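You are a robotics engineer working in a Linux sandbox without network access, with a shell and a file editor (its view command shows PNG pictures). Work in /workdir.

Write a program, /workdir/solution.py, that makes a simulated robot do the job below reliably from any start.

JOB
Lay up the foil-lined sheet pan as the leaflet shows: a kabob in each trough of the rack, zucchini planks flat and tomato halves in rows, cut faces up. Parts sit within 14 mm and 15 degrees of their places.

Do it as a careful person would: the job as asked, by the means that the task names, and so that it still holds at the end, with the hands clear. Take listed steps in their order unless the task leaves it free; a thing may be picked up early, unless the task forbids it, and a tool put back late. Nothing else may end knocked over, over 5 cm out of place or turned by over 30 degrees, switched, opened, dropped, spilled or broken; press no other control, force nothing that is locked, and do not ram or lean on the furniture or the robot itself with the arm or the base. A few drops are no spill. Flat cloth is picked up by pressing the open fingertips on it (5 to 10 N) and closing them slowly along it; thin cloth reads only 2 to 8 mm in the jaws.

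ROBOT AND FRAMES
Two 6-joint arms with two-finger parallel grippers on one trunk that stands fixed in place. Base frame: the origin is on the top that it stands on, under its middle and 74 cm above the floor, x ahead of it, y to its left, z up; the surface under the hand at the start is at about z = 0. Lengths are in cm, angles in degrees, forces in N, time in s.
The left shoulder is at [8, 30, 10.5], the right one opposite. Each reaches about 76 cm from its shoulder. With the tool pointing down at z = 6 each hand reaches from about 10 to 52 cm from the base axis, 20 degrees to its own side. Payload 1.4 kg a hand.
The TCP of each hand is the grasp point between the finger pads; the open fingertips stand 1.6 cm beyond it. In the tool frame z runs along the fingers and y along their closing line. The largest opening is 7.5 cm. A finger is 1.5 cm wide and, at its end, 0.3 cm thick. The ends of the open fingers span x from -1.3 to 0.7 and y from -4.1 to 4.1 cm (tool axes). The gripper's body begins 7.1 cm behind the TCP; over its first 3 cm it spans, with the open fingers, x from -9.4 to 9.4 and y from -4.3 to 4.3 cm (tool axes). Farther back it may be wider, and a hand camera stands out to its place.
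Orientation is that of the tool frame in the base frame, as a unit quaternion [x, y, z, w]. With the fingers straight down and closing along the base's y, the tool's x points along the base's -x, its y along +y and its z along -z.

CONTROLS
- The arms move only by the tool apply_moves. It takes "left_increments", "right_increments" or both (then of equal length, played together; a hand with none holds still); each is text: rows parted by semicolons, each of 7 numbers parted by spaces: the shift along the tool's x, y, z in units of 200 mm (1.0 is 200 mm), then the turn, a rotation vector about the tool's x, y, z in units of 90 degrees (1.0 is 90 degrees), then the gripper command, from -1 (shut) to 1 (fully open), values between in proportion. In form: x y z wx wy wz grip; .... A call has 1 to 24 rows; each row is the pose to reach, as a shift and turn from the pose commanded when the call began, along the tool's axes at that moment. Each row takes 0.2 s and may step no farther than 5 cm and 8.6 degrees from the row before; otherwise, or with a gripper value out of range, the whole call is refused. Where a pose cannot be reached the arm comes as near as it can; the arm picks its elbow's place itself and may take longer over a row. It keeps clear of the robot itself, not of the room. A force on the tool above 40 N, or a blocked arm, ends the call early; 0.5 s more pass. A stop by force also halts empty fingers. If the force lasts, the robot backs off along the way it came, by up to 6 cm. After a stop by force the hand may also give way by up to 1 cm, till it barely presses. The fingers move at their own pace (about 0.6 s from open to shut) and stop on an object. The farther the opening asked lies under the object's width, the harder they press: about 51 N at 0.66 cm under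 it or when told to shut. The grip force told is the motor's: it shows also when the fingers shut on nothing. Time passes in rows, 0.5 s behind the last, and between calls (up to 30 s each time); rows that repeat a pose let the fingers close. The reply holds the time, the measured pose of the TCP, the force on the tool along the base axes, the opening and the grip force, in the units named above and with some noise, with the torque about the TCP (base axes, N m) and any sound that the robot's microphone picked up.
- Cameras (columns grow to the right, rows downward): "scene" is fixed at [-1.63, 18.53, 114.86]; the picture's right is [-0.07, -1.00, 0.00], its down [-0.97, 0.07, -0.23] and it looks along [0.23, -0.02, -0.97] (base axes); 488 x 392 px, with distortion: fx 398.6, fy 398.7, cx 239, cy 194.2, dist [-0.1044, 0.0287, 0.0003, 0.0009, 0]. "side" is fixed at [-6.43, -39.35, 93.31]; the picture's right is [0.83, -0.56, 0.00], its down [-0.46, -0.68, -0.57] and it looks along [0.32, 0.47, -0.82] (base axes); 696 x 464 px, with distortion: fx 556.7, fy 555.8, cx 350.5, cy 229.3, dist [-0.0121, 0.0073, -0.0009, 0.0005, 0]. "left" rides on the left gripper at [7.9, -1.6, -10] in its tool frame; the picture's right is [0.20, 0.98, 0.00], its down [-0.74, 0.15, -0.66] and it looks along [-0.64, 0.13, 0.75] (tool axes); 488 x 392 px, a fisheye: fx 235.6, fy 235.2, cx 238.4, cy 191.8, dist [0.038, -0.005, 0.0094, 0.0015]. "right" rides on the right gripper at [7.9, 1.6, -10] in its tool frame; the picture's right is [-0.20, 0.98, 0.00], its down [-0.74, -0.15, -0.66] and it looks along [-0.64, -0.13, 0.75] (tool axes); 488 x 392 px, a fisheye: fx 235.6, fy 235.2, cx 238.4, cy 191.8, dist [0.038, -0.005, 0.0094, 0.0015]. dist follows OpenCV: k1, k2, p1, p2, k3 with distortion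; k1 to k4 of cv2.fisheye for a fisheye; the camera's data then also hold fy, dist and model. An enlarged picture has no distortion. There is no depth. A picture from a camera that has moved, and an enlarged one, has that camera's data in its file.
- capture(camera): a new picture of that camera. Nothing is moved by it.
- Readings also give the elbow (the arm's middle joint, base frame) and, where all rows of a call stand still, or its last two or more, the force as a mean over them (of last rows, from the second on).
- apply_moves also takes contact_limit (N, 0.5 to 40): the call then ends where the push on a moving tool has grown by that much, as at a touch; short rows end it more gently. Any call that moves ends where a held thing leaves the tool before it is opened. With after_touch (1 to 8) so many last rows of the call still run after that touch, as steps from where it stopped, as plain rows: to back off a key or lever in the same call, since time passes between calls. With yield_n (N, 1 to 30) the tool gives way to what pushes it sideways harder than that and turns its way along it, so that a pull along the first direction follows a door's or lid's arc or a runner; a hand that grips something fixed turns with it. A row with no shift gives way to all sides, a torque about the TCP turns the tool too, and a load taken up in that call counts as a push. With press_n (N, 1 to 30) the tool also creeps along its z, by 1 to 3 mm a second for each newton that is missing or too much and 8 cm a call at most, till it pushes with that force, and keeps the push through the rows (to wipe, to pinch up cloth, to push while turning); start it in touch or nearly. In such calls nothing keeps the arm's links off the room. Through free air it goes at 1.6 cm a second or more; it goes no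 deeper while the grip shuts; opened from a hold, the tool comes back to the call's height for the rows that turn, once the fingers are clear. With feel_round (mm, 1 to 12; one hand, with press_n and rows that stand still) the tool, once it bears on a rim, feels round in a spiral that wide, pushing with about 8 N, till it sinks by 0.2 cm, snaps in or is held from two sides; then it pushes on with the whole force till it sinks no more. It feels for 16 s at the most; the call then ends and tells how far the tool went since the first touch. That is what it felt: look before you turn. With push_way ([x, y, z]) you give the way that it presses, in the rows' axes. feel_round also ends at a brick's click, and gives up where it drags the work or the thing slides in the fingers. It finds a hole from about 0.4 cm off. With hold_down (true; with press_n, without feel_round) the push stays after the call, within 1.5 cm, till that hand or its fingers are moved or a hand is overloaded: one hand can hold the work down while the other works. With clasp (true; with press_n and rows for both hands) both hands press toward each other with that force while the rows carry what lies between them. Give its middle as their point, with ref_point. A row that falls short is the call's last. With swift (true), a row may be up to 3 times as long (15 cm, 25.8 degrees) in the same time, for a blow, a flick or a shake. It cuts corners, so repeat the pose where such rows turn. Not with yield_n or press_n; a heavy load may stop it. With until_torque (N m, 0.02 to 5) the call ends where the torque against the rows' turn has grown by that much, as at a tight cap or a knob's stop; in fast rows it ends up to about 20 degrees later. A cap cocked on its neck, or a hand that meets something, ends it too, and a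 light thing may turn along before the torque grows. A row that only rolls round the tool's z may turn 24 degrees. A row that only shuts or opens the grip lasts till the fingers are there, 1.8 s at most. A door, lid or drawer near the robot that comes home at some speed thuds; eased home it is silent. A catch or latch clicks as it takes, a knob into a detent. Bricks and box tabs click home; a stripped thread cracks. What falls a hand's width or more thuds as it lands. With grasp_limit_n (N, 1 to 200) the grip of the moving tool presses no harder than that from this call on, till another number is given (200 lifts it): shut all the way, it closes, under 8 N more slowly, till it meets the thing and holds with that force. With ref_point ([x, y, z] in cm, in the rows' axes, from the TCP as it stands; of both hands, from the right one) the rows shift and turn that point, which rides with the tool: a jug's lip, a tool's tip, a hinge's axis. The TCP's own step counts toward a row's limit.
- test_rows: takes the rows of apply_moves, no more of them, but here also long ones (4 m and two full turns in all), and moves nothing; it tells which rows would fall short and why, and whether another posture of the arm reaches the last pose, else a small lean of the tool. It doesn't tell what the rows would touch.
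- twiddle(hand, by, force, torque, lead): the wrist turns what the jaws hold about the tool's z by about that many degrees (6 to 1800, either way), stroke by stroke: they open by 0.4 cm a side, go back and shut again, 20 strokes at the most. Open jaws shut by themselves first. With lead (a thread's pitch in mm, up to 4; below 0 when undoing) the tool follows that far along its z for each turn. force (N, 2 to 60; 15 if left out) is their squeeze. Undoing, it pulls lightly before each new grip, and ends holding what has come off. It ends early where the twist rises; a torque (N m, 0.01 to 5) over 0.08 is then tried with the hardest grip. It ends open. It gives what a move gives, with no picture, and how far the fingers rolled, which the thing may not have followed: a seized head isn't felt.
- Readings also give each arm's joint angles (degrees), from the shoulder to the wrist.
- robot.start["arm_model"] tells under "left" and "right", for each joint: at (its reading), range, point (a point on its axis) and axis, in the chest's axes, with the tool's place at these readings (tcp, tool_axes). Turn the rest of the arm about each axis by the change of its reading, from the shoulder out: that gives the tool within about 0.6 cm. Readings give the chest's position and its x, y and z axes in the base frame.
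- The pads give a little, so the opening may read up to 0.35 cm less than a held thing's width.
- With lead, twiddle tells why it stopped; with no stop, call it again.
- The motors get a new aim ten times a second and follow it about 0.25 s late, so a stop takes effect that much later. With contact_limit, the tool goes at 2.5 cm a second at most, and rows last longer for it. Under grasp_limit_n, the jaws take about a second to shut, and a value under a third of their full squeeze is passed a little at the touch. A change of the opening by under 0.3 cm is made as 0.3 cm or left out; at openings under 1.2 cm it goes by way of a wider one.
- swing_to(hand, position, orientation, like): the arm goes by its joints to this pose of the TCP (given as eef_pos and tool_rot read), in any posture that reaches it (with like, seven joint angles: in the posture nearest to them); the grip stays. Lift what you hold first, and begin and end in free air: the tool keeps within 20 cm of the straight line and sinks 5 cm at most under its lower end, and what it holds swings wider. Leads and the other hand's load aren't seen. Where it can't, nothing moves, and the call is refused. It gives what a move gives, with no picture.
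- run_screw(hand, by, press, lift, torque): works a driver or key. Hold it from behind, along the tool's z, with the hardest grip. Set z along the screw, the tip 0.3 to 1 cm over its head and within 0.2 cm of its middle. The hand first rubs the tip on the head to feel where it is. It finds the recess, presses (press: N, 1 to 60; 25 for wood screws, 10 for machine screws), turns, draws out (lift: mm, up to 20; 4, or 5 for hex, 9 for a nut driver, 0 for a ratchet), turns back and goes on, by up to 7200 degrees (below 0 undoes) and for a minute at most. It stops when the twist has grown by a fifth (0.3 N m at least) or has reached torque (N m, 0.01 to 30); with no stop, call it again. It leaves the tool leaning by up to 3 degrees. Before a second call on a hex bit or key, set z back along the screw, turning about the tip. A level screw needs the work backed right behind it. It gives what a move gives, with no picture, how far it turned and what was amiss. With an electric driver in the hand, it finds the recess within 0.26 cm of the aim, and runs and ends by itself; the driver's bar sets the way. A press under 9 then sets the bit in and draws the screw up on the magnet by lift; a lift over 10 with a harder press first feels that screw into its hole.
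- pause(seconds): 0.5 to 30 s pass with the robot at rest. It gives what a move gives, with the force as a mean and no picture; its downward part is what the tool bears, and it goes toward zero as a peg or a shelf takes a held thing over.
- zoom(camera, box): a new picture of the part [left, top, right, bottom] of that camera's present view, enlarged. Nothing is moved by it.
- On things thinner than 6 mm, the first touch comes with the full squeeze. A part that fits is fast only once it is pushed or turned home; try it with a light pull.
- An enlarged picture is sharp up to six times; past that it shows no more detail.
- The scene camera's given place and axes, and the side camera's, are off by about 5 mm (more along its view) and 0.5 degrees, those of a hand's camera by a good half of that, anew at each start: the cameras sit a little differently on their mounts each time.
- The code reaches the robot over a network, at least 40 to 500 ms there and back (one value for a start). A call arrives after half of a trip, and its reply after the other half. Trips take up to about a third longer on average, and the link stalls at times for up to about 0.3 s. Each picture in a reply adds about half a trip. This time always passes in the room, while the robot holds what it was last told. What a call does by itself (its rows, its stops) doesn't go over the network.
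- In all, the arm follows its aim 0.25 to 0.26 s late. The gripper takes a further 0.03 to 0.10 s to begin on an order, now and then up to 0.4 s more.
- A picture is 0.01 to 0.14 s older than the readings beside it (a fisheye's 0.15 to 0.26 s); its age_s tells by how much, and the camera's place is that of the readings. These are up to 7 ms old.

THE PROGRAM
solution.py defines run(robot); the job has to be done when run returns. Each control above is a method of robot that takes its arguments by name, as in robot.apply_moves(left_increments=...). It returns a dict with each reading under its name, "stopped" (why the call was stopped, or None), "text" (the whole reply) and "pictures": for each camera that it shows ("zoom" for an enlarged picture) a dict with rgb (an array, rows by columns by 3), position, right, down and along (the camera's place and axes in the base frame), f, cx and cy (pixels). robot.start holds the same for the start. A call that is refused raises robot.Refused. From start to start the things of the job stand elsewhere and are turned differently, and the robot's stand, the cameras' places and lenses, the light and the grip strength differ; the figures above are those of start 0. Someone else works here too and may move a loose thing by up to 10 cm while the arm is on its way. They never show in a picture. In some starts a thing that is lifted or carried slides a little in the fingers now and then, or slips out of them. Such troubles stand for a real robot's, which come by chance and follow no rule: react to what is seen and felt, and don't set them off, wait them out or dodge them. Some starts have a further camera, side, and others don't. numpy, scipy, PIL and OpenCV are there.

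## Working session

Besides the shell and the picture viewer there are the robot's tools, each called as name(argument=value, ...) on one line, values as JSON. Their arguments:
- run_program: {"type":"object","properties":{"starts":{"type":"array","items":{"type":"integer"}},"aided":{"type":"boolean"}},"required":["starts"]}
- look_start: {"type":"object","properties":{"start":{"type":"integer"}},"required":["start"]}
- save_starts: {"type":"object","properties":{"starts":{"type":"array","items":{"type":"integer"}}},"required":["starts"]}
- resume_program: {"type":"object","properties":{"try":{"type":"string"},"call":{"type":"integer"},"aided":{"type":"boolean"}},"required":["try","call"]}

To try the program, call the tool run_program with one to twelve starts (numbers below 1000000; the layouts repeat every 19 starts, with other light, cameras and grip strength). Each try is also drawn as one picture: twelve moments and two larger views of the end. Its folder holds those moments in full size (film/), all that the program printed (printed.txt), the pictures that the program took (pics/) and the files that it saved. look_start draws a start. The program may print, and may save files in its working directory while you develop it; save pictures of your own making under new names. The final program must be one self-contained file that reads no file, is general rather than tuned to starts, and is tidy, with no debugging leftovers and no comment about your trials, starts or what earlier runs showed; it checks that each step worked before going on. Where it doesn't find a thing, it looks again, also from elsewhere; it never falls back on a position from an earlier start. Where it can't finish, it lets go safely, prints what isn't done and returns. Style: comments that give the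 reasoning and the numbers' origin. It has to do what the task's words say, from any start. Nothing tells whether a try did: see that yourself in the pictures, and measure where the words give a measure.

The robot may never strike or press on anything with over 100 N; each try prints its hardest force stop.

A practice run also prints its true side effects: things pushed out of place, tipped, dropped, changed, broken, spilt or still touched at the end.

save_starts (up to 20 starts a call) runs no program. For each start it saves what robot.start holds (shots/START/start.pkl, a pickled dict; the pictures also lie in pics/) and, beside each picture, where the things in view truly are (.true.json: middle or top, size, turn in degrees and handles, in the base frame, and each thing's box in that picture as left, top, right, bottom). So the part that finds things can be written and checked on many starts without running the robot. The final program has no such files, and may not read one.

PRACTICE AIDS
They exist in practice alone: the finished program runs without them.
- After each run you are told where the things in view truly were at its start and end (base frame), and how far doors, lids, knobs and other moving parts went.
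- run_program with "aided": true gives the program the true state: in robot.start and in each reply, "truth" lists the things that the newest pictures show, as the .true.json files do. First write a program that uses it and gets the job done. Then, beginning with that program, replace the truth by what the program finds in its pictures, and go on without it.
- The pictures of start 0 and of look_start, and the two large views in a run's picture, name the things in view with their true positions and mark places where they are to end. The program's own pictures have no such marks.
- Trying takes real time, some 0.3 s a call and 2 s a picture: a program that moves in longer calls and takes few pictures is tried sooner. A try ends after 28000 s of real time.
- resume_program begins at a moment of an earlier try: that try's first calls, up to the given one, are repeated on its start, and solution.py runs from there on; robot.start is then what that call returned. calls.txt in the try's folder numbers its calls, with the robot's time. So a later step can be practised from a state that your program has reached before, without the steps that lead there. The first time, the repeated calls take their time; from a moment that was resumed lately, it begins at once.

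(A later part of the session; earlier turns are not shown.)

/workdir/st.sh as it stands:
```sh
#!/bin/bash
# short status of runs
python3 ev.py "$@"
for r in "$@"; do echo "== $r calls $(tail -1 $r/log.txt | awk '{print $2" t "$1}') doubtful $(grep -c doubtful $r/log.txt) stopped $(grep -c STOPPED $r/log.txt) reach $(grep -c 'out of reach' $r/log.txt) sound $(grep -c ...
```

run_program(starts=[252,224,251,55,70,256], aided=true)

```text
start 252: the program ran to its end; ended at 932 s after 497 calls; force stops 0; side effects: none; picture: runs/058_start252/film.png
truly, at the start (base frame, cm): foil-lined sheet pan middle [38.6, -2.9, 1.2], turned 1.0 degrees; kabob rack middle [26.0, 34.9, 1.8], turned 144.0 degrees; shaped beef kabob middle [43.5, 47.0, 1.5], turned 124.0 degrees; zucchini plank middle [13.3, -4.8, 0.9], turned -83.0 degrees; shaped beef kabob middle [61.8, 32.9, 1.5], turned 70.0 degrees; zucchini plank middle [16.2, -28.3, 0.9], turned -115.0 degrees; shaped beef kabob middle [46.9, 26.8, 1.9], turned 2.0 degrees; zucchini plank middle [42.7, -29.2, 1.3], turned -88.0 degrees; shaped beef kabob middle [46.3, 21.4, 1.9], turned -2.0 degrees; zucchini plank middle [49.3, -28.4, 1.3], turned -95.0 degrees; tomato half middle [32.8, -39.5, 1.6], turned -94.0 degrees; tomato half middle [42.0, -52.8, 1.2], turned -136.0 degrees; tomato half middle [65.5, -31.0, 1.2], turned -125.0 degrees; meat platter middle [39.4, 29.5, 0.6], turned -90.0 degrees; vegetable platter middle [39.4, -33.5, 0.6], turned -90.0 degrees; checked tea towel middle [35.6, -64.0, 1.8], its own corners [[32.6, -56.0, 0.1], [26.8, -61.8, 1.8], [42.5, -74.5, 0.1], [49.5, -59.7, 0.1]], 33% lying open
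truly, at the end (base frame, cm): foil-lined sheet pan middle [38.6, -2.9, 1.2], turned 1.0 degrees; kabob rack middle [38.4, 5.8, 1.7], turned 92.0 degrees; shaped beef kabob middle [36.0, 5.8, 2.8], turned -88.0 degrees; zucchini plank middle [41.3, -6.3, 1.3], turned -88.0 degrees; shaped beef kabob middle [31.2, 5.9, 2.8], turned 92.0 degrees; zucchini plank middle [31.2, -6.5, 1.3], turned -88.0 degrees; shaped beef kabob middle [45.5, 6.1, 2.9], turned -88.0 degrees; zucchini plank middle [46.0, -6.0, 1.3], turned 92.0 degrees; shaped beef kabob middle [40.8, 5.9, 2.8], turned -88.0 degrees; zucchini plank middle [36.0, -6.4, 1.3], turned 92.0 degrees; tomato half middle [45.2, -14.5, 1.6], turned -94.0 degrees; tomato half middle [38.9, -14.4, 1.6], turned 58.0 degrees; tomato half middle [32.6, -14.7, 1.6], turned -88.0 degrees
The plank needs another try: it is not where it was seen.
The pan is laid up as the leaflet shows.

start 224: the program ran to its end; ended at 798 s after 483 calls; force stops 0; side effects: none; picture: runs/058_start224/film.png
truly, at the start (base frame, cm): foil-lined sheet pan middle [37.8, -1.9, 1.2], turned 1.0 degrees; kabob rack middle [32.2, 28.5, 1.7], turned 1.0 degrees; shaped beef kabob middle [46.3, 37.0, 1.9], turned 3.0 degrees; zucchini plank middle [8.6, -12.2, 0.9], turned 35.0 degrees; shaped beef kabob middle [45.8, 31.6, 1.9], turned -1.0 degrees; zucchini plank middle [31.2, -25.2, 1.3], turned -3.0 degrees; shaped beef kabob middle [46.5, 22.6, 1.9], turned -86.0 degrees; zucchini plank middle [61.6, -32.1, 0.9], turned -104.0 degrees; shaped beef kabob middle [59.2, 34.3, 1.5], turned -79.0 degrees; zucchini plank middle [49.3, -28.4, 1.3], turned -95.0 degrees; tomato half middle [30.9, -39.5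, 1.6], turned -90.0 degrees; tomato half middle [40.0, -37.7, 1.6], turned 113.0 degrees; tomato half middle [50.9, -42.0, 1.6], turned -63.0 degrees; meat platter middle [39.0, 28.7, 0.6], turned -89.0 degrees; vegetable platter middle [39.4, -33.5, 0.6], turned -90.0 degrees; checked tea towel middle [35.6, -64.0, 1.8], its own corners [[32.6, -56.0, 0.1], [26.8, -61.8, 1.8], [42.5, -74.5, 0.1], [49.5, -59.7, 0.1]], 33% lying open
truly, at the end (base frame, cm): foil-lined sheet pan middle [37.8, -1.9, 1.2], turned 1.0 degrees; kabob rack middle [37.8, 6.1, 1.7], turned -89.0 degrees; shaped beef kabob middle [35.3, 5.9, 2.9], turned -90.0 degrees; zucchini plank middle [45.4, -5.3, 1.3], turned 91.0 degrees; shaped beef kabob middle [40.1, 6.0, 2.9], turned -89.0 degrees; zucchini plank middle [35.3, -5.3, 1.3], turned 91.0 degrees; shaped beef kabob middle [45.0, 5.9, 2.8], turned 91.0 degrees; zucchini plank middle [30.5, -5.4, 1.3], turned -89.0 degrees; shaped beef kabob middle [30.7, 6.1, 2.9], turned 91.0 degrees; zucchini plank middle [40.5, -5.4, 1.3], turned -89.0 degrees; tomato half middle [37.9, -13.8, 1.6], turned -88.0 degrees; tomato half middle [44.3, -13.6, 1.6], turned 114.0 degrees; tomato half middle [31.4, -13.4, 1.6], turned -63.0 degrees
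The plank needs another try: it is not where it was seen.
The pan is laid up as the leaflet shows.

start 251: the program ran to its end; ended at 719 s after 440 calls; force stops 0; side effects: none; picture: runs/058_start251/film.png
truly, at the start (base frame, cm): foil-lined sheet pan middle [37.1, 3.2, 1.2], turned 3.0 degrees; kabob rack middle [32.6, 34.5, 1.7], turned 0.0 degrees; shaped beef kabob middle [46.9, 42.6, 1.9], turned 2.0 degrees; zucchini plank middle [18.5, -8.9, 0.9], turned 103.0 degrees; shaped beef kabob middle [47.1, 33.6, 1.9], turned -171.0 degrees; zucchini plank middle [36.1, -23.4, 1.3], turned -93.0 degrees; shaped beef kabob middle [54.3, 54.2, 1.5], turned 12.0 degrees; zucchini plank middle [42.7, -24.2, 1.3], turned -88.0 degrees; shaped beef kabob middle [46.3, 26.4, 1.9], turned -2.0 degrees; zucchini plank middle [49.3, -23.4, 1.3], turned -95.0 degrees; tomato half middle [30.9, -34.5, 1.6], turned -90.0 degrees; tomato half middle [43.1, -47.1, 1.2], turned -43.0 degrees; tomato half middle [28.4, -20.2, 1.6], turned 117.0 degrees; vegetable platter middle [39.4, -28.5, 0.6], turned -90.0 degrees; meat platter middle [39.4, 34.5, 0.6], turned -90.0 degrees; checked tea towel middle [35.6, -59.0, 1.8], its own corners [[32.6, -51.0, 0.1], [26.8, -56.8, 1.8], [42.5, -69.5, 0.1], [49.5, -54.7, 0.1]], 33% lying open
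truly, at the end (base frame, cm): foil-lined sheet pan middle [37.1, 3.2, 1.2], turned 3.0 degrees; kabob rack middle [36.3, 11.7, 1.7], turned -87.0 degrees; shaped beef kabob middle [33.8, 11.6, 2.9], turned -87.0 degrees; zucchini plank middle [39.8, -0.5, 1.3], turned 93.0 degrees; shaped beef kabob middle [38.6, 11.9, 2.9], turned 93.0 degrees; zucchini plank middle [34.8, -0.5, 1.3], turned -87.0 degrees; shaped beef kabob middle [29.1, 11.3, 2.9], turned -87.0 degrees; zucchini plank middle [44.5, -0.2, 1.3], turned -86.0 degrees; shaped beef kabob middle [43.5, 12.0, 2.8], turned -87.0 degrees; zucchini plank middle [29.9, -0.7, 1.3], turned -87.0 degrees; tomato half middle [37.7, -8.5, 1.6], turned -125.0 degrees; tomato half middle [31.1, -8.9, 1.6], turned -20.0 degrees; tomato half middle [44.3, -7.9, 1.6], turned 83.0 degrees
The pan is laid up as the leaflet shows.

start 55: the program ran to its end; ended at 1495 s after 687 calls; force stops 0; side effects: none; picture: runs/058_start55/film.png
truly, at the start (base frame, cm): foil-lined sheet pan middle [27.8, -2.9, 1.2], turned -4.0 degrees; kabob rack middle [20.1, 28.8, 1.7], turned 0.0 degrees; shaped beef kabob middle [34.4, 36.9, 1.9], turned 2.0 degrees; zucchini plank middle [22.8, -47.6, 0.9], turned -169.0 degrees; shaped beef kabob middle [33.8, 31.5, 1.9], turned -2.0 degrees; zucchini plank middle [26.1, -28.4, 1.3], turned -93.0 degrees; shaped beef kabob middle [25.8, 46.0, 1.5], turned -155.0 degrees; zucchini plank middle [32.7, -29.2, 1.3], turned -88.0 degrees; shaped beef kabob middle [33.9, 20.7, 1.9], turned -2.0 degrees; zucchini plank middle [39.3, -28.4, 1.3], turned -95.0 degrees; tomato half middle [-2.1, -16.3, 1.2], turned -170.0 degrees; tomato half middle [52.8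, -31.3, 1.2], turned -137.0 degrees; tomato half middle [40.4, -47.2, 1.2], turned -157.0 degrees; vegetable platter middle [29.4, -33.5, 0.6], turned -90.0 degrees; meat platter middle [26.9, 28.8, 0.6], turned -90.0 degrees; leaflet middle [54.7, 1.7, 13.3], turned -86.0 degrees
truly, at the end (base frame, cm): foil-lined sheet pan middle [27.8, -2.9, 1.2], turned -4.0 degrees; kabob rack middle [28.7, 5.9, 1.7], turned -95.0 degrees; shaped beef kabob middle [26.3, 6.1, 2.8], turned -95.0 degrees; zucchini plank middle [20.2, -6.2, 1.3], turned -94.0 degrees; shaped beef kabob middle [31.1, 5.7, 2.8], turned -95.0 degrees; zucchini plank middle [30.0, -6.9, 1.3], turned -94.0 degrees; shaped beef kabob middle [21.5, 6.5, 2.9], turned 85.0 degrees; zucchini plank middle [35.0, -7.6, 1.3], turned -95.0 degrees; shaped beef kabob middle [35.9, 5.3, 2.9], turned -95.0 degrees; zucchini plank middle [25.2, -6.6, 1.3], turned -94.0 degrees; tomato half middle [-2.1, -16.3, 1.2], turned -170.0 degrees; tomato half middle [33.5, -15.4, 1.6], turned -114.0 degrees; tomato half middle [26.9, -15.0, 1.6], turned -97.0 degrees
The plank needs another try: it slipped out of the fingers.
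The tomato needs another try: the arm cannot get there.
Not in place: 1 x tomato

start 70: the program ran to its end; ended at 892 s after 455 calls; force stops 0; side effects: none; picture: runs/058_start70/film.png
truly, at the start (base frame, cm): foil-lined sheet pan middle [38.2, 17.8, 1.2], turned 2.0 degrees; kabob rack middle [25.0, 47.6, 1.8], turned 25.0 degrees; shaped beef kabob middle [47.1, 56.3, 1.9], turned 148.0 degrees; zucchini plank middle [17.8, 11.2, 0.9], turned 89.0 degrees; shaped beef kabob middle [61.5, 52.1, 1.5], turned 45.0 degrees; zucchini plank middle [36.1, -8.4, 1.3], turned -93.0 degrees; shaped beef kabob middle [36.9, 69.9, 1.5], turned 155.0 degrees; zucchini plank middle [46.9, -19.1, 1.3], turned 179.0 degrees; shaped beef kabob middle [48.3, 42.0, 1.9], turned -6.0 degrees; zucchini plank middle [49.3, -8.4, 1.3], turned -95.0 degrees; tomato half middle [16.2, 0.8, 1.2], turned -113.0 degrees; tomato half middle [27.4, -14.5, 1.6], turned 56.0 degrees; tomato half middle [57.8, -12.7, 1.2], turned -11.0 degrees; checked tea towel middle [35.6, -44.0, 1.8], its own corners [[32.6, -36.0, 0.1], [26.8, -41.8, 1.8], [42.5, -54.5, 0.1], [49.5, -39.7, 0.1]], 33% lying open; vegetable platter middle [39.4, -13.5, 0.6], turned -90.0 degrees; meat platter middle [39.4, 49.5, 0.6], turned -90.0 degrees
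truly, at the end (base frame, cm): foil-lined sheet pan middle [38.2, 17.8, 1.2], turned 2.0 degrees; kabob rack middle [37.9, 26.1, 1.7], turned 91.0 degrees; shaped beef kabob middle [40.3, 26.0, 2.9], turned -89.0 degrees; zucchini plank middle [45.8, 14.3, 1.3], turned -89.0 degrees; shaped beef kabob middle [30.7, 25.8, 2.9], turned -89.0 degrees; zucchini plank middle [40.9, 14.1, 1.3], turned -88.0 degrees; shaped beef kabob middle [35.3, 26.0, 2.9], turned 91.0 degrees; zucchini plank middle [36.0, 14.0, 1.3], turned -88.0 degrees; shaped beef kabob middle [45.0, 26.1, 2.9], turned 91.0 degrees; zucchini plank middle [31.2, 13.7, 1.3], turned -87.0 degrees; tomato half middle [45.2, 6.1, 1.6], turned 103.0 degrees; tomato half middle [38.7, 5.8, 1.6], turned -148.0 degrees; tomato half middle [32.4, 5.7, 1.6], turned -12.0 degrees
The pan is laid up as the leaflet shows.

start 256: the program ran to its end; ended at 725 s after 436 calls; force stops 0; side effects: none; picture: runs/058_start256/film.png
truly, at the start (base frame, cm): foil-lined sheet pan middle [37.4, 3.0, 1.2], turned 0.0 degrees; kabob rack middle [25.1, 34.3, 1.8], turned 5.0 degrees; shaped beef kabob middle [59.8, 35.8, 1.5], turned -19.0 degrees; zucchini plank middle [13.4, -2.8, 0.9], turned -67.0 degrees; shaped beef kabob middle [39.3, 42.3, 1.9], turned -153.0 degrees; zucchini plank middle [36.1, -23.4, 1.3], turned -93.0 degrees; shaped beef kabob middle [44.2, 36.6, 1.9], turned 19.0 degrees; zucchini plank middle [42.7, -24.2, 1.3], turned -88.0 degrees; shaped beef kabob middle [42.4, 29.5, 1.9], turned -150.0 degrees; zucchini plank middle [49.3, -23.4, 1.3], turned -95.0 degrees; tomato half middle [35.7, -34.6, 1.6], turned -126.0 degrees; tomato half middle [61.1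, -21.6, 1.2], turned 54.0 degrees; tomato half middle [51.5, -37.6, 1.6], turned -174.0 degrees; vegetable platter middle [39.4, -28.5, 0.6], turned -90.0 degrees; meat platter middle [36.2, 37.0, 0.6], turned -73.0 degrees; checked tea towel middle [35.6, -59.0, 1.8], its own corners [[32.6, -51.0, 0.1], [26.8, -56.8, 1.8], [42.5, -69.5, 0.1], [49.5, -54.7, 0.1]], 33% lying open
truly, at the end (base frame, cm): foil-lined sheet pan middle [37.4, 3.0, 1.2], turned 0.0 degrees; kabob rack middle [36.9, 11.8, 1.7], turned -90.0 degrees; shaped beef kabob middle [29.8, 11.6, 2.9], turned -90.0 degrees; zucchini plank middle [34.8, -0.7, 1.3], turned -90.0 degrees; shaped beef kabob middle [34.5, 11.9, 2.9], turned 90.0 degrees; zucchini plank middle [39.7, -0.9, 1.3], turned -89.0 degrees; shaped beef kabob middle [39.3, 12.0, 2.9], turned -90.0 degrees; zucchini plank middle [44.8, -0.8, 1.3], turned -89.0 degrees; shaped beef kabob middle [44.2, 11.9, 2.9], turned 90.0 degrees; zucchini plank middle [30.0, -0.8, 1.3], turned -88.0 degrees; tomato half middle [43.9, -8.8, 1.6], turned -41.0 degrees; tomato half middle [31.2, -8.8, 1.6], turned 91.0 degrees; tomato half middle [37.0, -8.6, 1.6], turned 161.0 degrees
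The pan is laid up as the leaflet shows.
```

```bash
cd /workdir; ./st.sh runs/058_* | grep -v "another try\|^=="; grep -n "MOVE tomato" runs/058_start55/log.txt | cut -c1-170; n=$(grep -n "MOVE tomato" runs/058_start55/log.txt | sed -n 3p | cut -d: -f1); tail -n +$((n-14)) runs/058_start55/log.txt | sed 's/kab([^)]*)//g; s/pla([^)]*)//g; s/lea([^)]*)//;s/  */ /g' | cut -c1-200 | head -70
```

```text
058_start224 r1 0.52 (+0.1 -0.5) 0° k4 0.85 (+0.1 -0.6) 1° p4 0.41 (+0.1 +0.2) 0° t3 0.47 (-0.1 +0.2) 0° | moves 13 search 0 tilted [5, 3, 7]
058_start251 r1 0.36 (-0.4 +0.0) 0° k4 0.48 (-0.4 +0.0) 0° p4 0.28 (-0.0 -0.0) 1° t3 0.40 (-0.0 +0.2) 0° | moves 12 search 0 tilted [7, 2, 2]
058_start252 r1 0.21 (-0.0 +0.2) 1° k4 0.44 (-0.1 +0.3) 1° p4 0.46 (-0.0 +0.3) 1° t3 0.36 (+0.1 +0.2) 0° | moves 14 search 0 tilted [1, 10]
058_start256 r1 0.58 (-0.5 +0.3) 0° k4 0.69 (-0.4 +0.4) 0° p4 0.29 (-0.1 -0.2) 2° t3 0.47 (-0.0 +0.1) 0° | moves 12 search 0 tilted [7, 1, 1, 4]
058_start55 r1 0.44 (+0.3 +0.3) 1° k4 0.49 (+0.3 +0.3) 1° p4 0.65 (+0.1 -0.3) 1° t3 22.65 (-7.5 -1.4) 0° | moves 21 search 2 tilted [1, 4]
058_start70 r1 0.19 (-0.0 -0.2) 1° k4 0.45 (-0.1 -0.3) 1° p4 0.34 (+0.1 -0.1) 1° t3 0.31 (+0.1 -0.1) 0° | moves 12 search 0 tilted [148, 5, 7, 5]
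Not in place: 1 x tomato
231:1026 514 MOVE tomato [ 52.28 -30.74   1.15] 0.11 -> [ 33.17 -15.4    1.55] right [10.   0.   0.   0.   1.2] lean 0.0 skew 0 6.6 0.11 0.11
247:1082 545 MOVE tomato [ 40.23 -46.5    1.15] -0.03 -> [ 26.69 -14.97   1.55] right [0.  0.  0.  0.  1.2] lean 0.0 skew 0 6.6 0.0 0.0
280:1188 602 MOVE tomato [ -1.8  -16.46   1.15] 0.03 -> [ 20.19 -14.47   1.55] right [10.   0.   0.   0.   1.2] lean 0.0 skew 0 6.6 0.11 0.11
1188 594 TEXT right hand would fall short: row 10, 11 (row 10: the arm would meet the robot's body; short by 5.5 cm and 12.0 degrees; no clear posture reaches the last pose from here)
1188 594 doubtful [ -1.8 -16.46 1.15] [10. 0. 0. 0. 1.2] [12. 10. 0.] False 2.43
1188 595 TEXT right hand would fall short: row 10, 11, 12, 13, 14, 15, 16, 17, 18, 19, 20, 21, 22, 23 (row 10: the arm would meet the robot's body; short by 3.1 cm and 19.0 degrees; another posture of
1188 596 TEXT right hand would fall short: row 10, 11 (row 10: the arm would meet the robot's body; short by 3.1 cm and 19.0 degrees; no clear posture reaches the last pose from here; it does with the
1188 596 doubtful [ -1.8 -16.46 1.15] [25. 0. 0. 0. 1.2] [-168. 25. 0.] False 3.61
1188 597 TEXT right hand would fall short: row 10, 11, 12, 13 (row 10: the arm would meet the robot's body; short by 2.3 cm and 6.0 degrees; another posture of the arm reaches the last pose)
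1188 598 TEXT right hand would fall short: row 10, 11 (row 10: the arm would meet the robot's body; short by 2.3 cm and 6.0 degrees; no clear posture reaches the last pose from here)
1188 598 doubtful [ -1.8 -16.46 1.15] [18. 0. 0. 0. 1.2] [60. 18. 0.] False 2.96
1188 599 TEXT right hand would fall short: row 10, 11, 12 (row 10: the arm would meet the robot's body; short by 1.0 cm and 3.0 degrees; another posture of the arm reaches the last pose)
1188 600 TEXT right hand would fall short: row 10, 11 (row 10: the arm would meet the robot's body; short by 1.0 cm and 3.0 degrees; another posture of the arm reaches the last pose)
1188 600 doubtful [ -1.8 -16.46 1.15] [25. 0. 0. 0. 1.2] [168. 25. 0.] False 4.05
1188 601 TEXT right hand would fall short: row 10, 11, 12 (row 10: the arm would meet the robot's body; short by 5.8 cm and 15.0 degrees; another posture of the arm reaches the last pose)
1188 602 TEXT right hand would fall short: row 10, 11 (row 10: the arm would meet the robot's body; short by 5.8 cm and 15.0 degrees; no clear posture reaches the last pose from here; it does with the
1188 602 doubtful [ -1.8 -16.46 1.15] [25. 0. 0. 0. 1.2] [36. 25. 0.] False 4.16
1188 602 MOVE tomato [ -1.8 -16.46 1.15] 0.03 -> [ 20.19 -14.47 1.55] right [10. 0. 0. 0. 1.2] lean 0.0 skew 0 6.6 0.11 0.11
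1267 606 wide [-0.11 -0.21 -0.22 0.45 -0.09 0.22] -0.27 against -0.55
1267 606 locate right m [-0.15 -0.17 -0.14 -0.04 -0.13 -0.08] score -0.55 sd 0.21
1267 606 seen tomato [ -2. -16.64 1.07] m [-0.2 -0.18 -0.08 0.02 0.29 0.33] support 0.89
1271 608 TEXT right hand out of reach, approached as far as the arm can: row 2 (row 2: the arm would meet the robot's body; short by 0.6 cm and 0.0 degrees)
1272 609 TEXT right hand out of reach, approached as far as the arm can: row 1 (row 1: the arm would meet the robot's body; short by 0.6 cm and 0.0 degrees)
1273 610 TEXT right hand out of reach, approached as far as the arm can: row 1 (row 1: the arm would meet the robot's body; short by 0.5 cm and 0.0 degrees)
1273 610 at [-0.09 0.06 0.46] F [-1.1, 0.1, 0.1]
1274 611 TEXT right hand out of reach, approached as far as the arm can: row 1 (row 1: the arm would meet the robot's body; short by 0.4 cm and 0.0 degrees)
1275 612 TEXT right hand out of reach, approached as far as the arm can: row 1 (row 1: the arm would meet the robot's body; short by 0.4 cm and 0.0 degrees)
1276 613 TEXT right hand out of reach, approached as far as the arm can: row 1 (row 1: the arm would meet the robot's body; short by 0.4 cm and 0.0 degrees)
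1280 616 opened 7.3
1293 628 rack [28.26 5.46 1.81] 84.7 match 2.67 truth [([28.7, 5.9, 1.7], -95.0)]
1293 628 survey pan(27.5 -3.2 -4) rac(28.3 5.5 84) tom(33.2 -15.1 0) tom(26.7 -14.9 0)
1293 628 SEARCH tomato
1314 638 survey pan(27.5 -3.2 -4) rac(28.3 5.5 84) tom(33.2 -15.1 0) tom(26.7 -14.9 0) tom(-1.8 -16.5 0)
1375 650 survey pan(27.5 -3.2 -4) rac(28.3 5.5 84) tom(33.2 -15.1 0) tom(26.7 -14.9 0) tom(-1.8 -16.5 0)
1394 654 locate left m [ 0.09 0.19 -0.09 -0.5 -0.14 0.24] score 174.78 sd 0.22
1394 654 survey pan(27.5 -3.2 -4) rac(28.3 5.5 84) tom(33.2 -15.1 0) tom(26.7 -14.9 0) tom(-1.8 -16.5 0)
1401 656 locate left m [-0.08 -0.14 0. -1.02 -0.04 -0.05] score 190.96 sd 0.2
1401 656 survey pan(27.5 -3.2 -4) rac(28.3 5.5 84) tom(33.2 -15.1 0) tom(26.7 -14.9 0) tom(-1.8 -16.5 0)
1405 658 locate left m [ 0.01 0.16 -0.14 0.19 0.25 0.4 ] score 186.29 sd 0.2
1405 658 survey pan(27.5 -3.2 -4) rac(28.3 5.5 84) tom(33.2 -15.1 0) tom(26.7 -14.9 0) tom(-1.8 -16.5 0)
1411 660 locate left m [ 0.07 -0.05 0.02 -0.39 -0.35 0.12] score 189.83 sd 0.19
1411 660 survey pan(27.5 -3.2 -4) rac(28.3 5.5 84) tom(33.2 -15.1 0) tom(26.7 -14.9 0) tom(-1.8 -16.5 0)
1416 662 locate left m [-0.06 0.24 0.05 0.14 0.45 0.07] score 46.75 sd 0.21
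1416 662 survey pan(27.5 -3.2 -4) rac(28.3 5.5 84) tom(33.2 -15.1 0) tom(26.7 -14.9 0) tom(-1.8 -16.5 0)
1422 664 wide [ 0.11 0.19 0.14 0.05 -0.31 0.36] 17.41 against 15.3
1422 664 locate left m [ 0.1 0.11 0.1 0.16 -0.42 0.28] score 15.3 sd 0.2
1422 664 survey pan(27.5 -3.2 -4) rac(28.3 5.5 84) tom(33.2 -15.1 0) tom(26.7 -14.9 0) tom(-1.8 -16.5 0)
1426 666 wide [-0.17 0.22 0.05 -0.3 0.24 0. ] 21.79 against 20.44
1426 666 locate left m [-0.1 0.11 0.02 -0.06 0.11 -0.15] score 20.44 sd 0.22
1426 666 survey pan(27.5 -3.2 -4) rac(28.3 5.5 84) tom(33.2 -15.1 0) tom(26.7 -14.9 0) tom(-1.8 -16.5 0)
1432 668 wide [ 0.09 0.04 -0.03 -0. -0.27 -0.28] -15.53 against -16.03
1432 668 locate left m [ 0.01 0. -0.01 -0.01 -0.04 -0.04] score -16.03 sd 0.22
1432 668 survey pan(27.5 -3.2 -4) rac(28.3 5.5 84) tom(33.2 -15.1 0) tom(26.7 -14.9 0) tom(-1.8 -16.5 0)
1452 673 locate right m [-0.14 0.15 -0.06 0.01 -0.41 0.28] score 191.69 sd 0.21
1452 673 survey pan(27.5 -3.2 -4) rac(28.3 5.5 84) tom(33.2 -15.1 0) tom(26.7 -14.9 0) tom(-1.8 -16.5 0)
1458 675 locate right m [-0.09 0.13 0.04 -0.13 -0.29 -0.02] score 191.1 sd 0.19
1458 675 survey pan(27.5 -3.2 -4) rac(28.3 5.5 84) tom(33.2 -15.1 0) tom(26.7 -14.9 0) tom(-1.8 -16.5 0)
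1463 677 locate right m [-0.07 -0.08 -0.09 -0.06 -0.58 -0.11] score 216.97 sd 0.19
1463 677 survey pan(27.5 -3.2 -4) rac(28.3 5.5 84) tom(33.2 -15.1 0) tom(26.7 -14.9 0) tom(-1.8 -16.5 0)
1469 679 locate right m [-0.06 0.05 0.13 -0.16 -0.22 -0.1 ] score 197.19 sd 0.18
1469 679 survey pan(27.5 -3.2 -4) rac(28.3 5.5 84) tom(33.2 -15.1 0) tom(26.7 -14.9 0) tom(-1.8 -16.5 0)
1474 681 locate right m [-0.08 -0.09 0.12 -0.18 -0.18 0.18] score 54.44 sd 0.19
1474 681 survey pan(27.5 -3.2 -4) rac(28.3 5.5 84) tom(33.2 -15.1 0) tom(26.7 -14.9 0) tom(-1.8 -16.5 0)
1480 683 wide [-0.04 -0.16 0.34 0.32 0.09 -0.11] 24.24 against 21.44
1480 683 locate right m [ 0.03 -0.08 0.13 -0. -0.2 -0.06] score 21.44 sd 0.18
1480 683 survey pan(27.5 -3.2 -4) rac(28.3 5.5 84) tom(33.2 -15.1 0) tom(26.7 -14.9 0) tom(-1.8 -16.5 0)
1484 685 locate right m [-0.15 -0.12 0.08 -0.2 0.07 -0.07] score 31.17 sd 0.19
1484 685 survey pan(27.5 -3.2 -4) rac(28.3 5.5 84) tom(33.2 -15.1 0) tom(26.7 -14.9 0) tom(-1.8 -16.5 0)
```

```bash
cd /workdir; wc -l src/*.py; cat src/p5*.py
```

```text
   63 src/p0_base.py
  118 src/p1_things.py
  211 src/p2_view.py
  249 src/p3_survey.py
  294 src/p4_arm.py
  322 src/p5_plan.py
  454 src/p6_job.py
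 1711 total

# ---------------------------------------------------------------- planning

class Relief:
    """How high everything on the counter stands, for keeping the hand clear of it."""

    def __init__(self, things, towel):
        self.chart = chart = Chart(.2)
        points = chart.points(0)
        z = floor_at(things, points)
        for thing in things:
            if thing.kind == 'leaflet':
                x, y, _ = np.moveaxis(thing.local(points), -1, 0)
                z[(x > 0) & (np.abs(y) < 21)] = np.minimum(x * 1.75 + .5, 27)[(x > 0) & (np.abs(y) < 21)]
                z[x > 20.5] = 99                        # it stands with its back to the wall
            elif thing.kind == 'rack':
                x, y, _ = np.moveaxis(thing.local(points), -1, 0)
                inside = (np.abs(x) < 6.2) & (np.abs(y) < 9.4)
                z[inside & (np.abs(y[..., None] - ROWS).min(-1) < 1.65)] = thing.p[2] + RIM_Z
                z[inside & (np.abs(x) > 5.9)] = thing.p[2] + 1.3
        for thing in things:
            if thing.kind in FOOD:
                area = chart.paint(thing.hull())
                z[area] = np.maximum(z[area], thing.hull()[:, 2].max())
        cloth = np.zeros(chart.shape, np.uint8)
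        cloth[tuple(chart.index(towel).T)] = 1
        cloth = cv2.dilate(cloth, chart.disc(.8))       # the crumpled towel is 4 cm high, less at its hem
        z = np.maximum(z, cloth * np.minimum(1.5 + 1.5 * chart.cell * cv2.distanceTransform(cloth, cv2.DIST_L2, 3), 4.5))
        # The robot's own base plates, feet and mast, and the wall to its right. That is 63 cm away
        # or more, which the scene camera's error may make 61.
        for foot in FOOT_AXIS.values():
            z[(np.abs(points[..., :2] - foot[:2]) < (4.5, 10.5)).all(-1)] = 3
            z[norm(points[..., :2] - foot[:2]) < 5.5] = 15
        z[norm(points) < 5] = 40
        z[points[..., 1] < min([-61] + [thing.p[1] - 13 for thing in things if thing.kind in FOOD])] = 99
        self.heights = {margin: cv2.dilate(z.astype(np.float32), chart.disc(margin)) for margin in (.2, .5, 1.3)}

    def room(self, points, margin):
        """How far each point is above all that lies within the margin of it."""
        return points[:, 2] - self.heights[margin][tuple(self.chart.index(points).T)]

    def body_room(self, side, p, R, margin=1.3):
        """The same for the gripper's body, the links, and the motor that juts out from the wrist."""
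        _, (*_, elbow, forearm, wrist, _), axes = posture(side, p, R)
        links = np.array([(elbow + forearm) / 2, forearm, wrist])[:, None] + ring(4, -3)[::4]
        motor = wrist + grid((8.5,), (-3, 3), (-3, 3)) @ [axes[4], axes[3], np.cross(axes[3], axes[4])]
        return self.room(np.vstack([BODY @ R.T + p, *links, motor]), margin)


def overlap(a, b, margin):
    """Whether two things come within the margin of each other, seen from above."""
    grown = (a.hull()[:, None] + ring(margin, 0)[::3]).reshape(-1, 3)
    outlines = [cv2.convexHull(points[:, :2].astype(np.float32)) for points in (grown, b.hull())]
    return cv2.intersectConvexConvex(*outlines)[0] > 0


def crowding(things, spot, margin):
    """The parts that lie on or near the spot; the rack that bears it does not count."""
    return [thing for thing in things if thing.kind in STEPS and overlap(spot, thing, margin)
            and not (thing.kind == 'rack' and spot.p[2] > thing.p[2] + .6)]


# Per kind: the width between the pads, the height above the middle at which they bear (the widest
# part), how far the fingertips may reach past that (best first), and the gaps to try beside it.
GRIPS = {'rack': (3.5, RIM_Z, (1., .7, .45), (.38,)),
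         'kabob': (3.1, 0., (.9, .6, .3), (1., .6, .3)),
         'plank': (3.7, .6, (1., .75, .5), (1., .6, .3)),
         'tomato': (4.8, .8, (1.2, .9, .6), (.9, .6, .3))}
TILTS = (0, -10, 10, 18, -20, 25, -30, 31, 36, 40, 44, 47)
LEANS = {'rack': (0,), 'kabob': (0, -8, 8, -15, 15, -22, 22, -28, 28, -33, 33),
         'plank': (0, -7, 7, -14, 14, -20, 20), 'tomato': (0, -7, 7, -13, 13)}
LIFT = 1.5
HOVER = 3.5         # the fingertips then clear any food that lies on the counter or a platter

# What must be the same where a thing is taken and where it is put down: the tool's tilt and lean,
# where it holds the thing (along and across, from its middle) and how deep the fingers reach.
Style = collections.namedtuple('Style', 'tilt lean along across depth')
# A hand's pose round a thing. With a skew, the closing jaws turn the thing by that angle. With no
# style, the fingertips only rest on its top.
Grasp = collections.namedtuple('Grasp', 'cost hand style p R opening skew')
Plan = collections.namedtuple('Plan', 'cost thing take put place')


def back(R, height):
    """The shift backwards along the fingers that raises the tool by that height."""
    return R[:, 2] * height / R[2, 2]


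def grasps(hand, thing, relief, release=False, styles=None, stretch=False):
    """The cheapest grasp of each style for taking the thing, or for letting it go there.

    Upright is best; tilting and leaning the tool lengthens the reach. A kabob is round, so it may
    be put down with another lean than it was taken with; a tomato may be taken from any side.
    With stretch, a long thing may also be taken askew or near one end, and a tomato with a lean.
    """
    kind = thing.kind
    width, level, depths, gaps = GRIPS[kind]
    yaws = range(0, 360, 12) if kind == 'tomato' else (thing.yaw, thing.yaw + 180)
    holds = grid((0, -2.5, 2.5), ROWS[1:3]).tolist() if kind == 'rack' else [(0, 0)]        # its inner troughs
    leans, skews = LEANS[kind] if stretch or styles or kind != 'tomato' else (0,), (0,)
    if stretch and kind in ('kabob', 'plank'):
        holds, skews = [(x, 0) for x in (0, -1.5, 1.5, -2.8, 2.8)], (0, -18, 18, -32, 32)
    if styles is not None:
        holds = {(style.along, style.across) for style in styles}
    best = {}
    if norm(thing.p - FOOT_AXIS[hand.side]) > 73:
        return best
    for yaw, tilt, lean, hold, skew in itertools.product(yaws, TILTS, leans, holds, skews):
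        choices = [Style(tilt, 0 if kind == 'kabob' else lean, *hold, depth) for depth in depths]
        choices = [style for style in choices if styles is None or style in styles]
        if not choices:
            continue
        R = tool_axes(yaw + skew, tilt, lean)
        centre = thing.p + thing.R @ about(2, yaw - thing.yaw) @ [*hold, level] - .1 * R[:, 0]
        # An empty hand comes and goes along its fingers; a load goes straight up and down.
        p = centre - (TIP - depths[0]) * R[:, 2]
        base = hand.strain(p, R)
        if (base == np.inf or hand.strain(p + (HOVER + 1 if release else LIFT) * UP, R) == np.inf
                or hand.strain(p + back(R, HOVER + 1), R) == np.inf):
            continue
        base += (hand.doubt(p, R) + (tilt / 30) ** 2 + (lean / (14 if kind == 'kabob' else 9)) ** 2
                 + (skew / 20) ** 2 + abs(hold[0]) / 1.5)
        # Askew, the thing is wider between the pads, and their own breadth (2.4) adds to that.
        span = (width + 2.4 * np.sin(np.radians(abs(skew)))) / np.cos(np.radians(skew))
        lowest = (finger_points(width) @ R[2]).reshape(-1, 2).min(0)
        for style in choices:
            p = centre - (TIP - style.depth) * R[:, 2]
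            body = relief.body_room(hand.side, p, R, .5).min()
            # Leaning, the higher finger must still reach well below a flat thing's upper edge.
            if body < .4 or (kind != 'kabob' and p[2] + lowest.max() > centre[2] - .3):
                continue
            crowded = ramp(-relief.body_room(hand.side, p, R).min(), -1.5, 0)
            for gap in (.05,) if release else gaps:       # opening, a finger may brush a neighbour
                opening = min(span + 2 * gap, OPEN)
                points = finger_points(opening) @ R.T + p
                tight, roomy = relief.room(points, .2).min(), relief.room(points, .5).min()
                cost = (base + 1.5 * (depths[0] - style.depth) + (0 if release else 1.5 * (gaps[0] - gap) ** 2)
                        + 2 * max(.35 - tight, 0) + .6 * ramp(-roomy, 0, .5) + crowded)
                if tight > .08 and (style not in best or cost < best[style].cost):
                    best[style] = Grasp(cost, hand, style, p, R, opening, skew)
    return best


def cheapest(by_style, count):
    return sorted(by_style, key=lambda style: by_style[style].cost)[:count]


def least_cost(options):
    return min((option.cost for option in options), default=np.inf)


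def lifted(thing):
    """The thing as it is let go: just above its seat, so that it is never pressed on it."""
    return Thing(thing.kind, thing.p + (.3 if thing.kind == 'kabob' else .15) * UP, thing.R)


def release_pose(held, grasp, place, relief):
    """The planned pose for letting go, corrected for how the thing truly lies in the fingers."""
    hand, goal = grasp.hand, lifted(place)
    yaw = 0 if held.kind == 'tomato' else wrap(place.yaw - heading(grasp.R @ held.R[:, 0]), 180)
    level = about(2, yaw) @ grasp.R
    axes = level @ held.R
    # A slant of a few degrees is within the error of measuring it; a kabob's roll does not matter.
    slant = np.cross(axes[:, 2], place.R[:, 2])
    if held.kind == 'kabob':
        slant = np.cross(axes[:, 0], place.R[:, 0]) * np.sign(axes[:, 0] @ place.R[:, 0])
    slant *= ramp(np.degrees(norm(slant)), *((1.5, 3) if held.kind == 'rack' else (4, 8)))
    for share in (1, .6, .3, 0):
        R = turn(share * slant) @ level
        p = goal.p - R @ held.p
        p[2] += goal.hull()[:, 2].min() - (held.hull() @ R.T + p)[:, 2].min()
        if (max(hand.strain(p, R), hand.strain(p + HOVER * UP, R)) < np.inf and relief.body_room(hand.side, p, R, .5).min() > .3
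                and relief.room(finger_points(hand.width + .1) @ R.T + p, .2).min() > 0):
            break
    return p, R


def free_spots(things, relief, thing, near):
    """Places off the pan, on flat ground, where the thing would have room all round; nearest first."""
    spots = grid(np.arange(14, 54, 2.5), np.arange(-45, 60, 2.5))
    round_it = rounded(*(HULL[thing.kind][:, :2].max(0) + .4), 1, 0)
    round_it = np.vstack([(round_it + np.roll(round_it, 1, 0)) / 2, round_it]) * np.array([.3, .65, 1])[:, None, None]
    for xy in spots[np.argsort(norm(spots - near[:2]))]:
        for yaw in (0,) if thing.kind == 'tomato' else (90, 0, 45, 135):
            spot = rest(things, thing.kind, xy, yaw)
            below = round_it.reshape(-1, 3) @ spot.R.T + spot.p - HALF_HEIGHT[thing.kind] * UP
            if (below[0, 2] < .45 and relief.room(below, 1.3).min() > -.05 and norm(spot.p - thing.p) > 3
                    and not any(pan.kind == 'pan' and overlap(spot, pan, .1) for pan in things)):
                yield spot


def plans(hands, things, relief, thing, place, suits=bool):
    """Ways to move the thing towards its place, best first.

    What no hand can take and put in one go, or only awkwardly, is first set down within easy
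    reach of the hand that suits its place. With no place given, it is just put out of the way,
    on a spot that `suits`.
    """
    def pairs(takes, puts, target, extra=0):
        return [Plan(takes[style].cost + puts[style].cost + extra, thing, takes[style], puts[style], target)
                for style in takes if style in puts]

    for stretch in (False, True):
        takes = {hand: grasps(hand, thing, relief, stretch=stretch) for hand in hands}
        easiest = min(least_cost(takes[hand].values()) for hand in hands)
        if easiest < 3:
            break
    if easiest == np.inf:
        return []
    found, near = [], thing.p
    if place is not None:
        puts = {hand: grasps(hand, lifted(place), relief, True) for hand in hands}
        found = [plan for hand in hands for plan in pairs(takes[hand], puts[hand], place)]
        finisher = min(hands, key=lambda hand: least_cost(puts[hand].values()))
        if not puts[finisher]:
            return []
        away = thing.p - FOOT_AXIS[finisher.side]
        near = FOOT_AXIS[finisher.side] + 28 * away / norm(away)
    if least_cost(found) > easiest + 2:
        relays = []
        for spot in itertools.islice(filter(suits, free_spots(things, relief, thing, near)), 200):
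            onward = 0
            if place is not None:
                again = grasps(finisher, spot, relief, False, cheapest(puts[finisher], 3))
                onward = 1.2 + least_cost(pairs(again, puts[finisher], place))
            for hand in hands if onward < np.inf else ():
                there = grasps(hand, lifted(spot), relief, True, cheapest(takes[hand], 4))
                relays += pairs(takes[hand], there, spot, onward)
            if len(relays) > 30:
                break
        found += relays
    return sorted(found, key=lambda plan: plan.cost)


def drags(hands, things, relief, thing):
    """Plans that draw a long thing 2.5 cm aside under the fingertips, to where it is easy to grasp.

    This frees one that lies so close along a rim that no finger gets in between.
    """
    for way in range(0, 360, 45):
        spot = rest(things, thing.kind, thing.p[:2] + 2.5 * about(2, thing.yaw + way)[:2, 0], thing.yaw)
        if spot.p[2] > thing.p[2] + .05 or crowding(things, spot, .1):
            continue
        onward = min(least_cost(grasps(hand, spot, relief).values()) for hand in hands)
        for hand, yaw, tilt in itertools.product(hands, (90, -90), TILTS) if onward < 2 else ():
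            R = tool_axes(thing.yaw + yaw, tilt)
            ends = np.array([thing.p, spot.p]) + HALF_HEIGHT[thing.kind] * UP - R @ [.25, 0, TIP]
            cost = hand.doubt(ends[0], R) + (tilt / 30) ** 2 + sum(hand.strain(p, R) for p in (*ends, *(ends + back(R, HOVER))))
            if cost < np.inf and all(min(relief.body_room(hand.side, p, R).min(),
                                         relief.room(finger_points(3) @ R.T + p, .5).min()) > .3 for p in ends):
                yield Plan(cost + onward + 1.5, thing, *(Grasp(0, hand, None, p, R, 3., 0) for p in ends), spot)


def thinned(poses, count):
    """That many of the poses, evenly spread and ending with the last."""
    return [poses[k * (len(poses) - 1) // count] for k in range(1, count + 1)]


def route(hand, start, goal, relief, opening, load=None):
    """Poses from start to goal, as low as will keep the fingers and their load (tool axes) clear.

    The hand swings round its arm's foot, which keeps the wrist within its range. At each end it
    may first rise, draw in or out, or step aside, to get clear of the leaflet, a wall or the mast.
    """
    foot, points, margin = FOOT_AXIS[hand.side], finger_points(opening), 2.
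    if load is not None:
        # Food goes low, in case it slips. The rack may pull the wrist down by 1 cm, and a slant
        # of 3 degrees lowers its far end by 0.6 cm more.
        points, margin = np.vstack([points, load.hull()]), 2.6 if load.kind == 'rack' else 1.3

    def polar(p, R):
        azimuth = heading(p - foot)
        yaw, tilt, lean = tool_angles(R)
        return np.array([azimuth, norm((p - foot)[:2]), p[2], wrap(yaw - azimuth), tilt, lean])

    def pose(azimuth, radius, z, yaw, tilt, lean):
        return np.r_[foot[:2] + radius * about(2, azimuth)[:2, 0], z], tool_axes(azimuth + yaw, tilt, lean)

    def room(p, R):
        return np.r_[relief.room(points @ R.T + p, 1.3) - margin, relief.body_room(hand.side, p, R) - 1]

    def leg(a, b, least=0, spared=0):
        change = np.abs(b - a)
        count = 1 + int(max(np.hypot(np.radians(change[0]) * max(a[1], b[1]), norm(change[1:3])) / 1.7,
                            (abs(b[0] + b[3] - a[0] - a[3]) + norm(change[4:])) / 3.2))
        for k in sorted(range(1, count + 1), key=lambda k: k * .618 % 1):       # scattered, to fail early
            p, R = pose(*(a + (b - a) * k / count))
            if (room(p, R) < least).any() or (k > spared and hand.strain(p, R) == np.inf):
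                return None
        return [pose(*(a + (b - a) * k / count)) for k in range(count + 1)]

    ends = [polar(*start), polar(*goal)]

    @functools.lru_cache(None)
    def way_out(which, rise, radius, aside):
        end = ends[which]
        radius = radius or end[1]
        # The tool may tilt less where it is drawn in or out, and the arm can rise only when it is.
        upright = min(radius / end[1], end[1] / radius) ** 2
        via = np.r_[end[0] + aside, radius, end[2] + rise, end[3], end[4:] * upright]
        if room(*pose(*via)).min() < 0:
            return None
        # Points that begin close to something may stay as close, but come no closer.
        least = np.minimum(room(*pose(*end)), 0) - .05
        for corner in (via, end + [0, 0, rise, 0, 0, 0], end + [aside, 0, rise, 0, 0, 0]):
            first = leg(end, corner, least, 1)
            onward = first and ([None] if corner is via else leg(corner, via, least))
            if onward:
                return via, first + onward[1:]
        return None

    def effort(which, rise, radius, aside):
        return rise + (1 + abs(radius - ends[which][1]) / 8 if radius else 0) + abs(aside) / 5

    options = list(itertools.product((0, 1, 2, 3.5, 5, 8), (0, 46, 38, 30, 23, 15.5), (0, -15, 15)))
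    for first, last in sorted(itertools.product(options, options), key=lambda two: effort(0, *two[0]) + effort(1, *two[1])):
        if way_out(0, *first) and way_out(1, *last):
            (a, out), (b, home) = way_out(0, *first), way_out(1, *last)
            middle = leg(a, b)
            if middle:
                return out[1:] + middle[1:] + home[-2:0:-1] + [goal]
    return None
```

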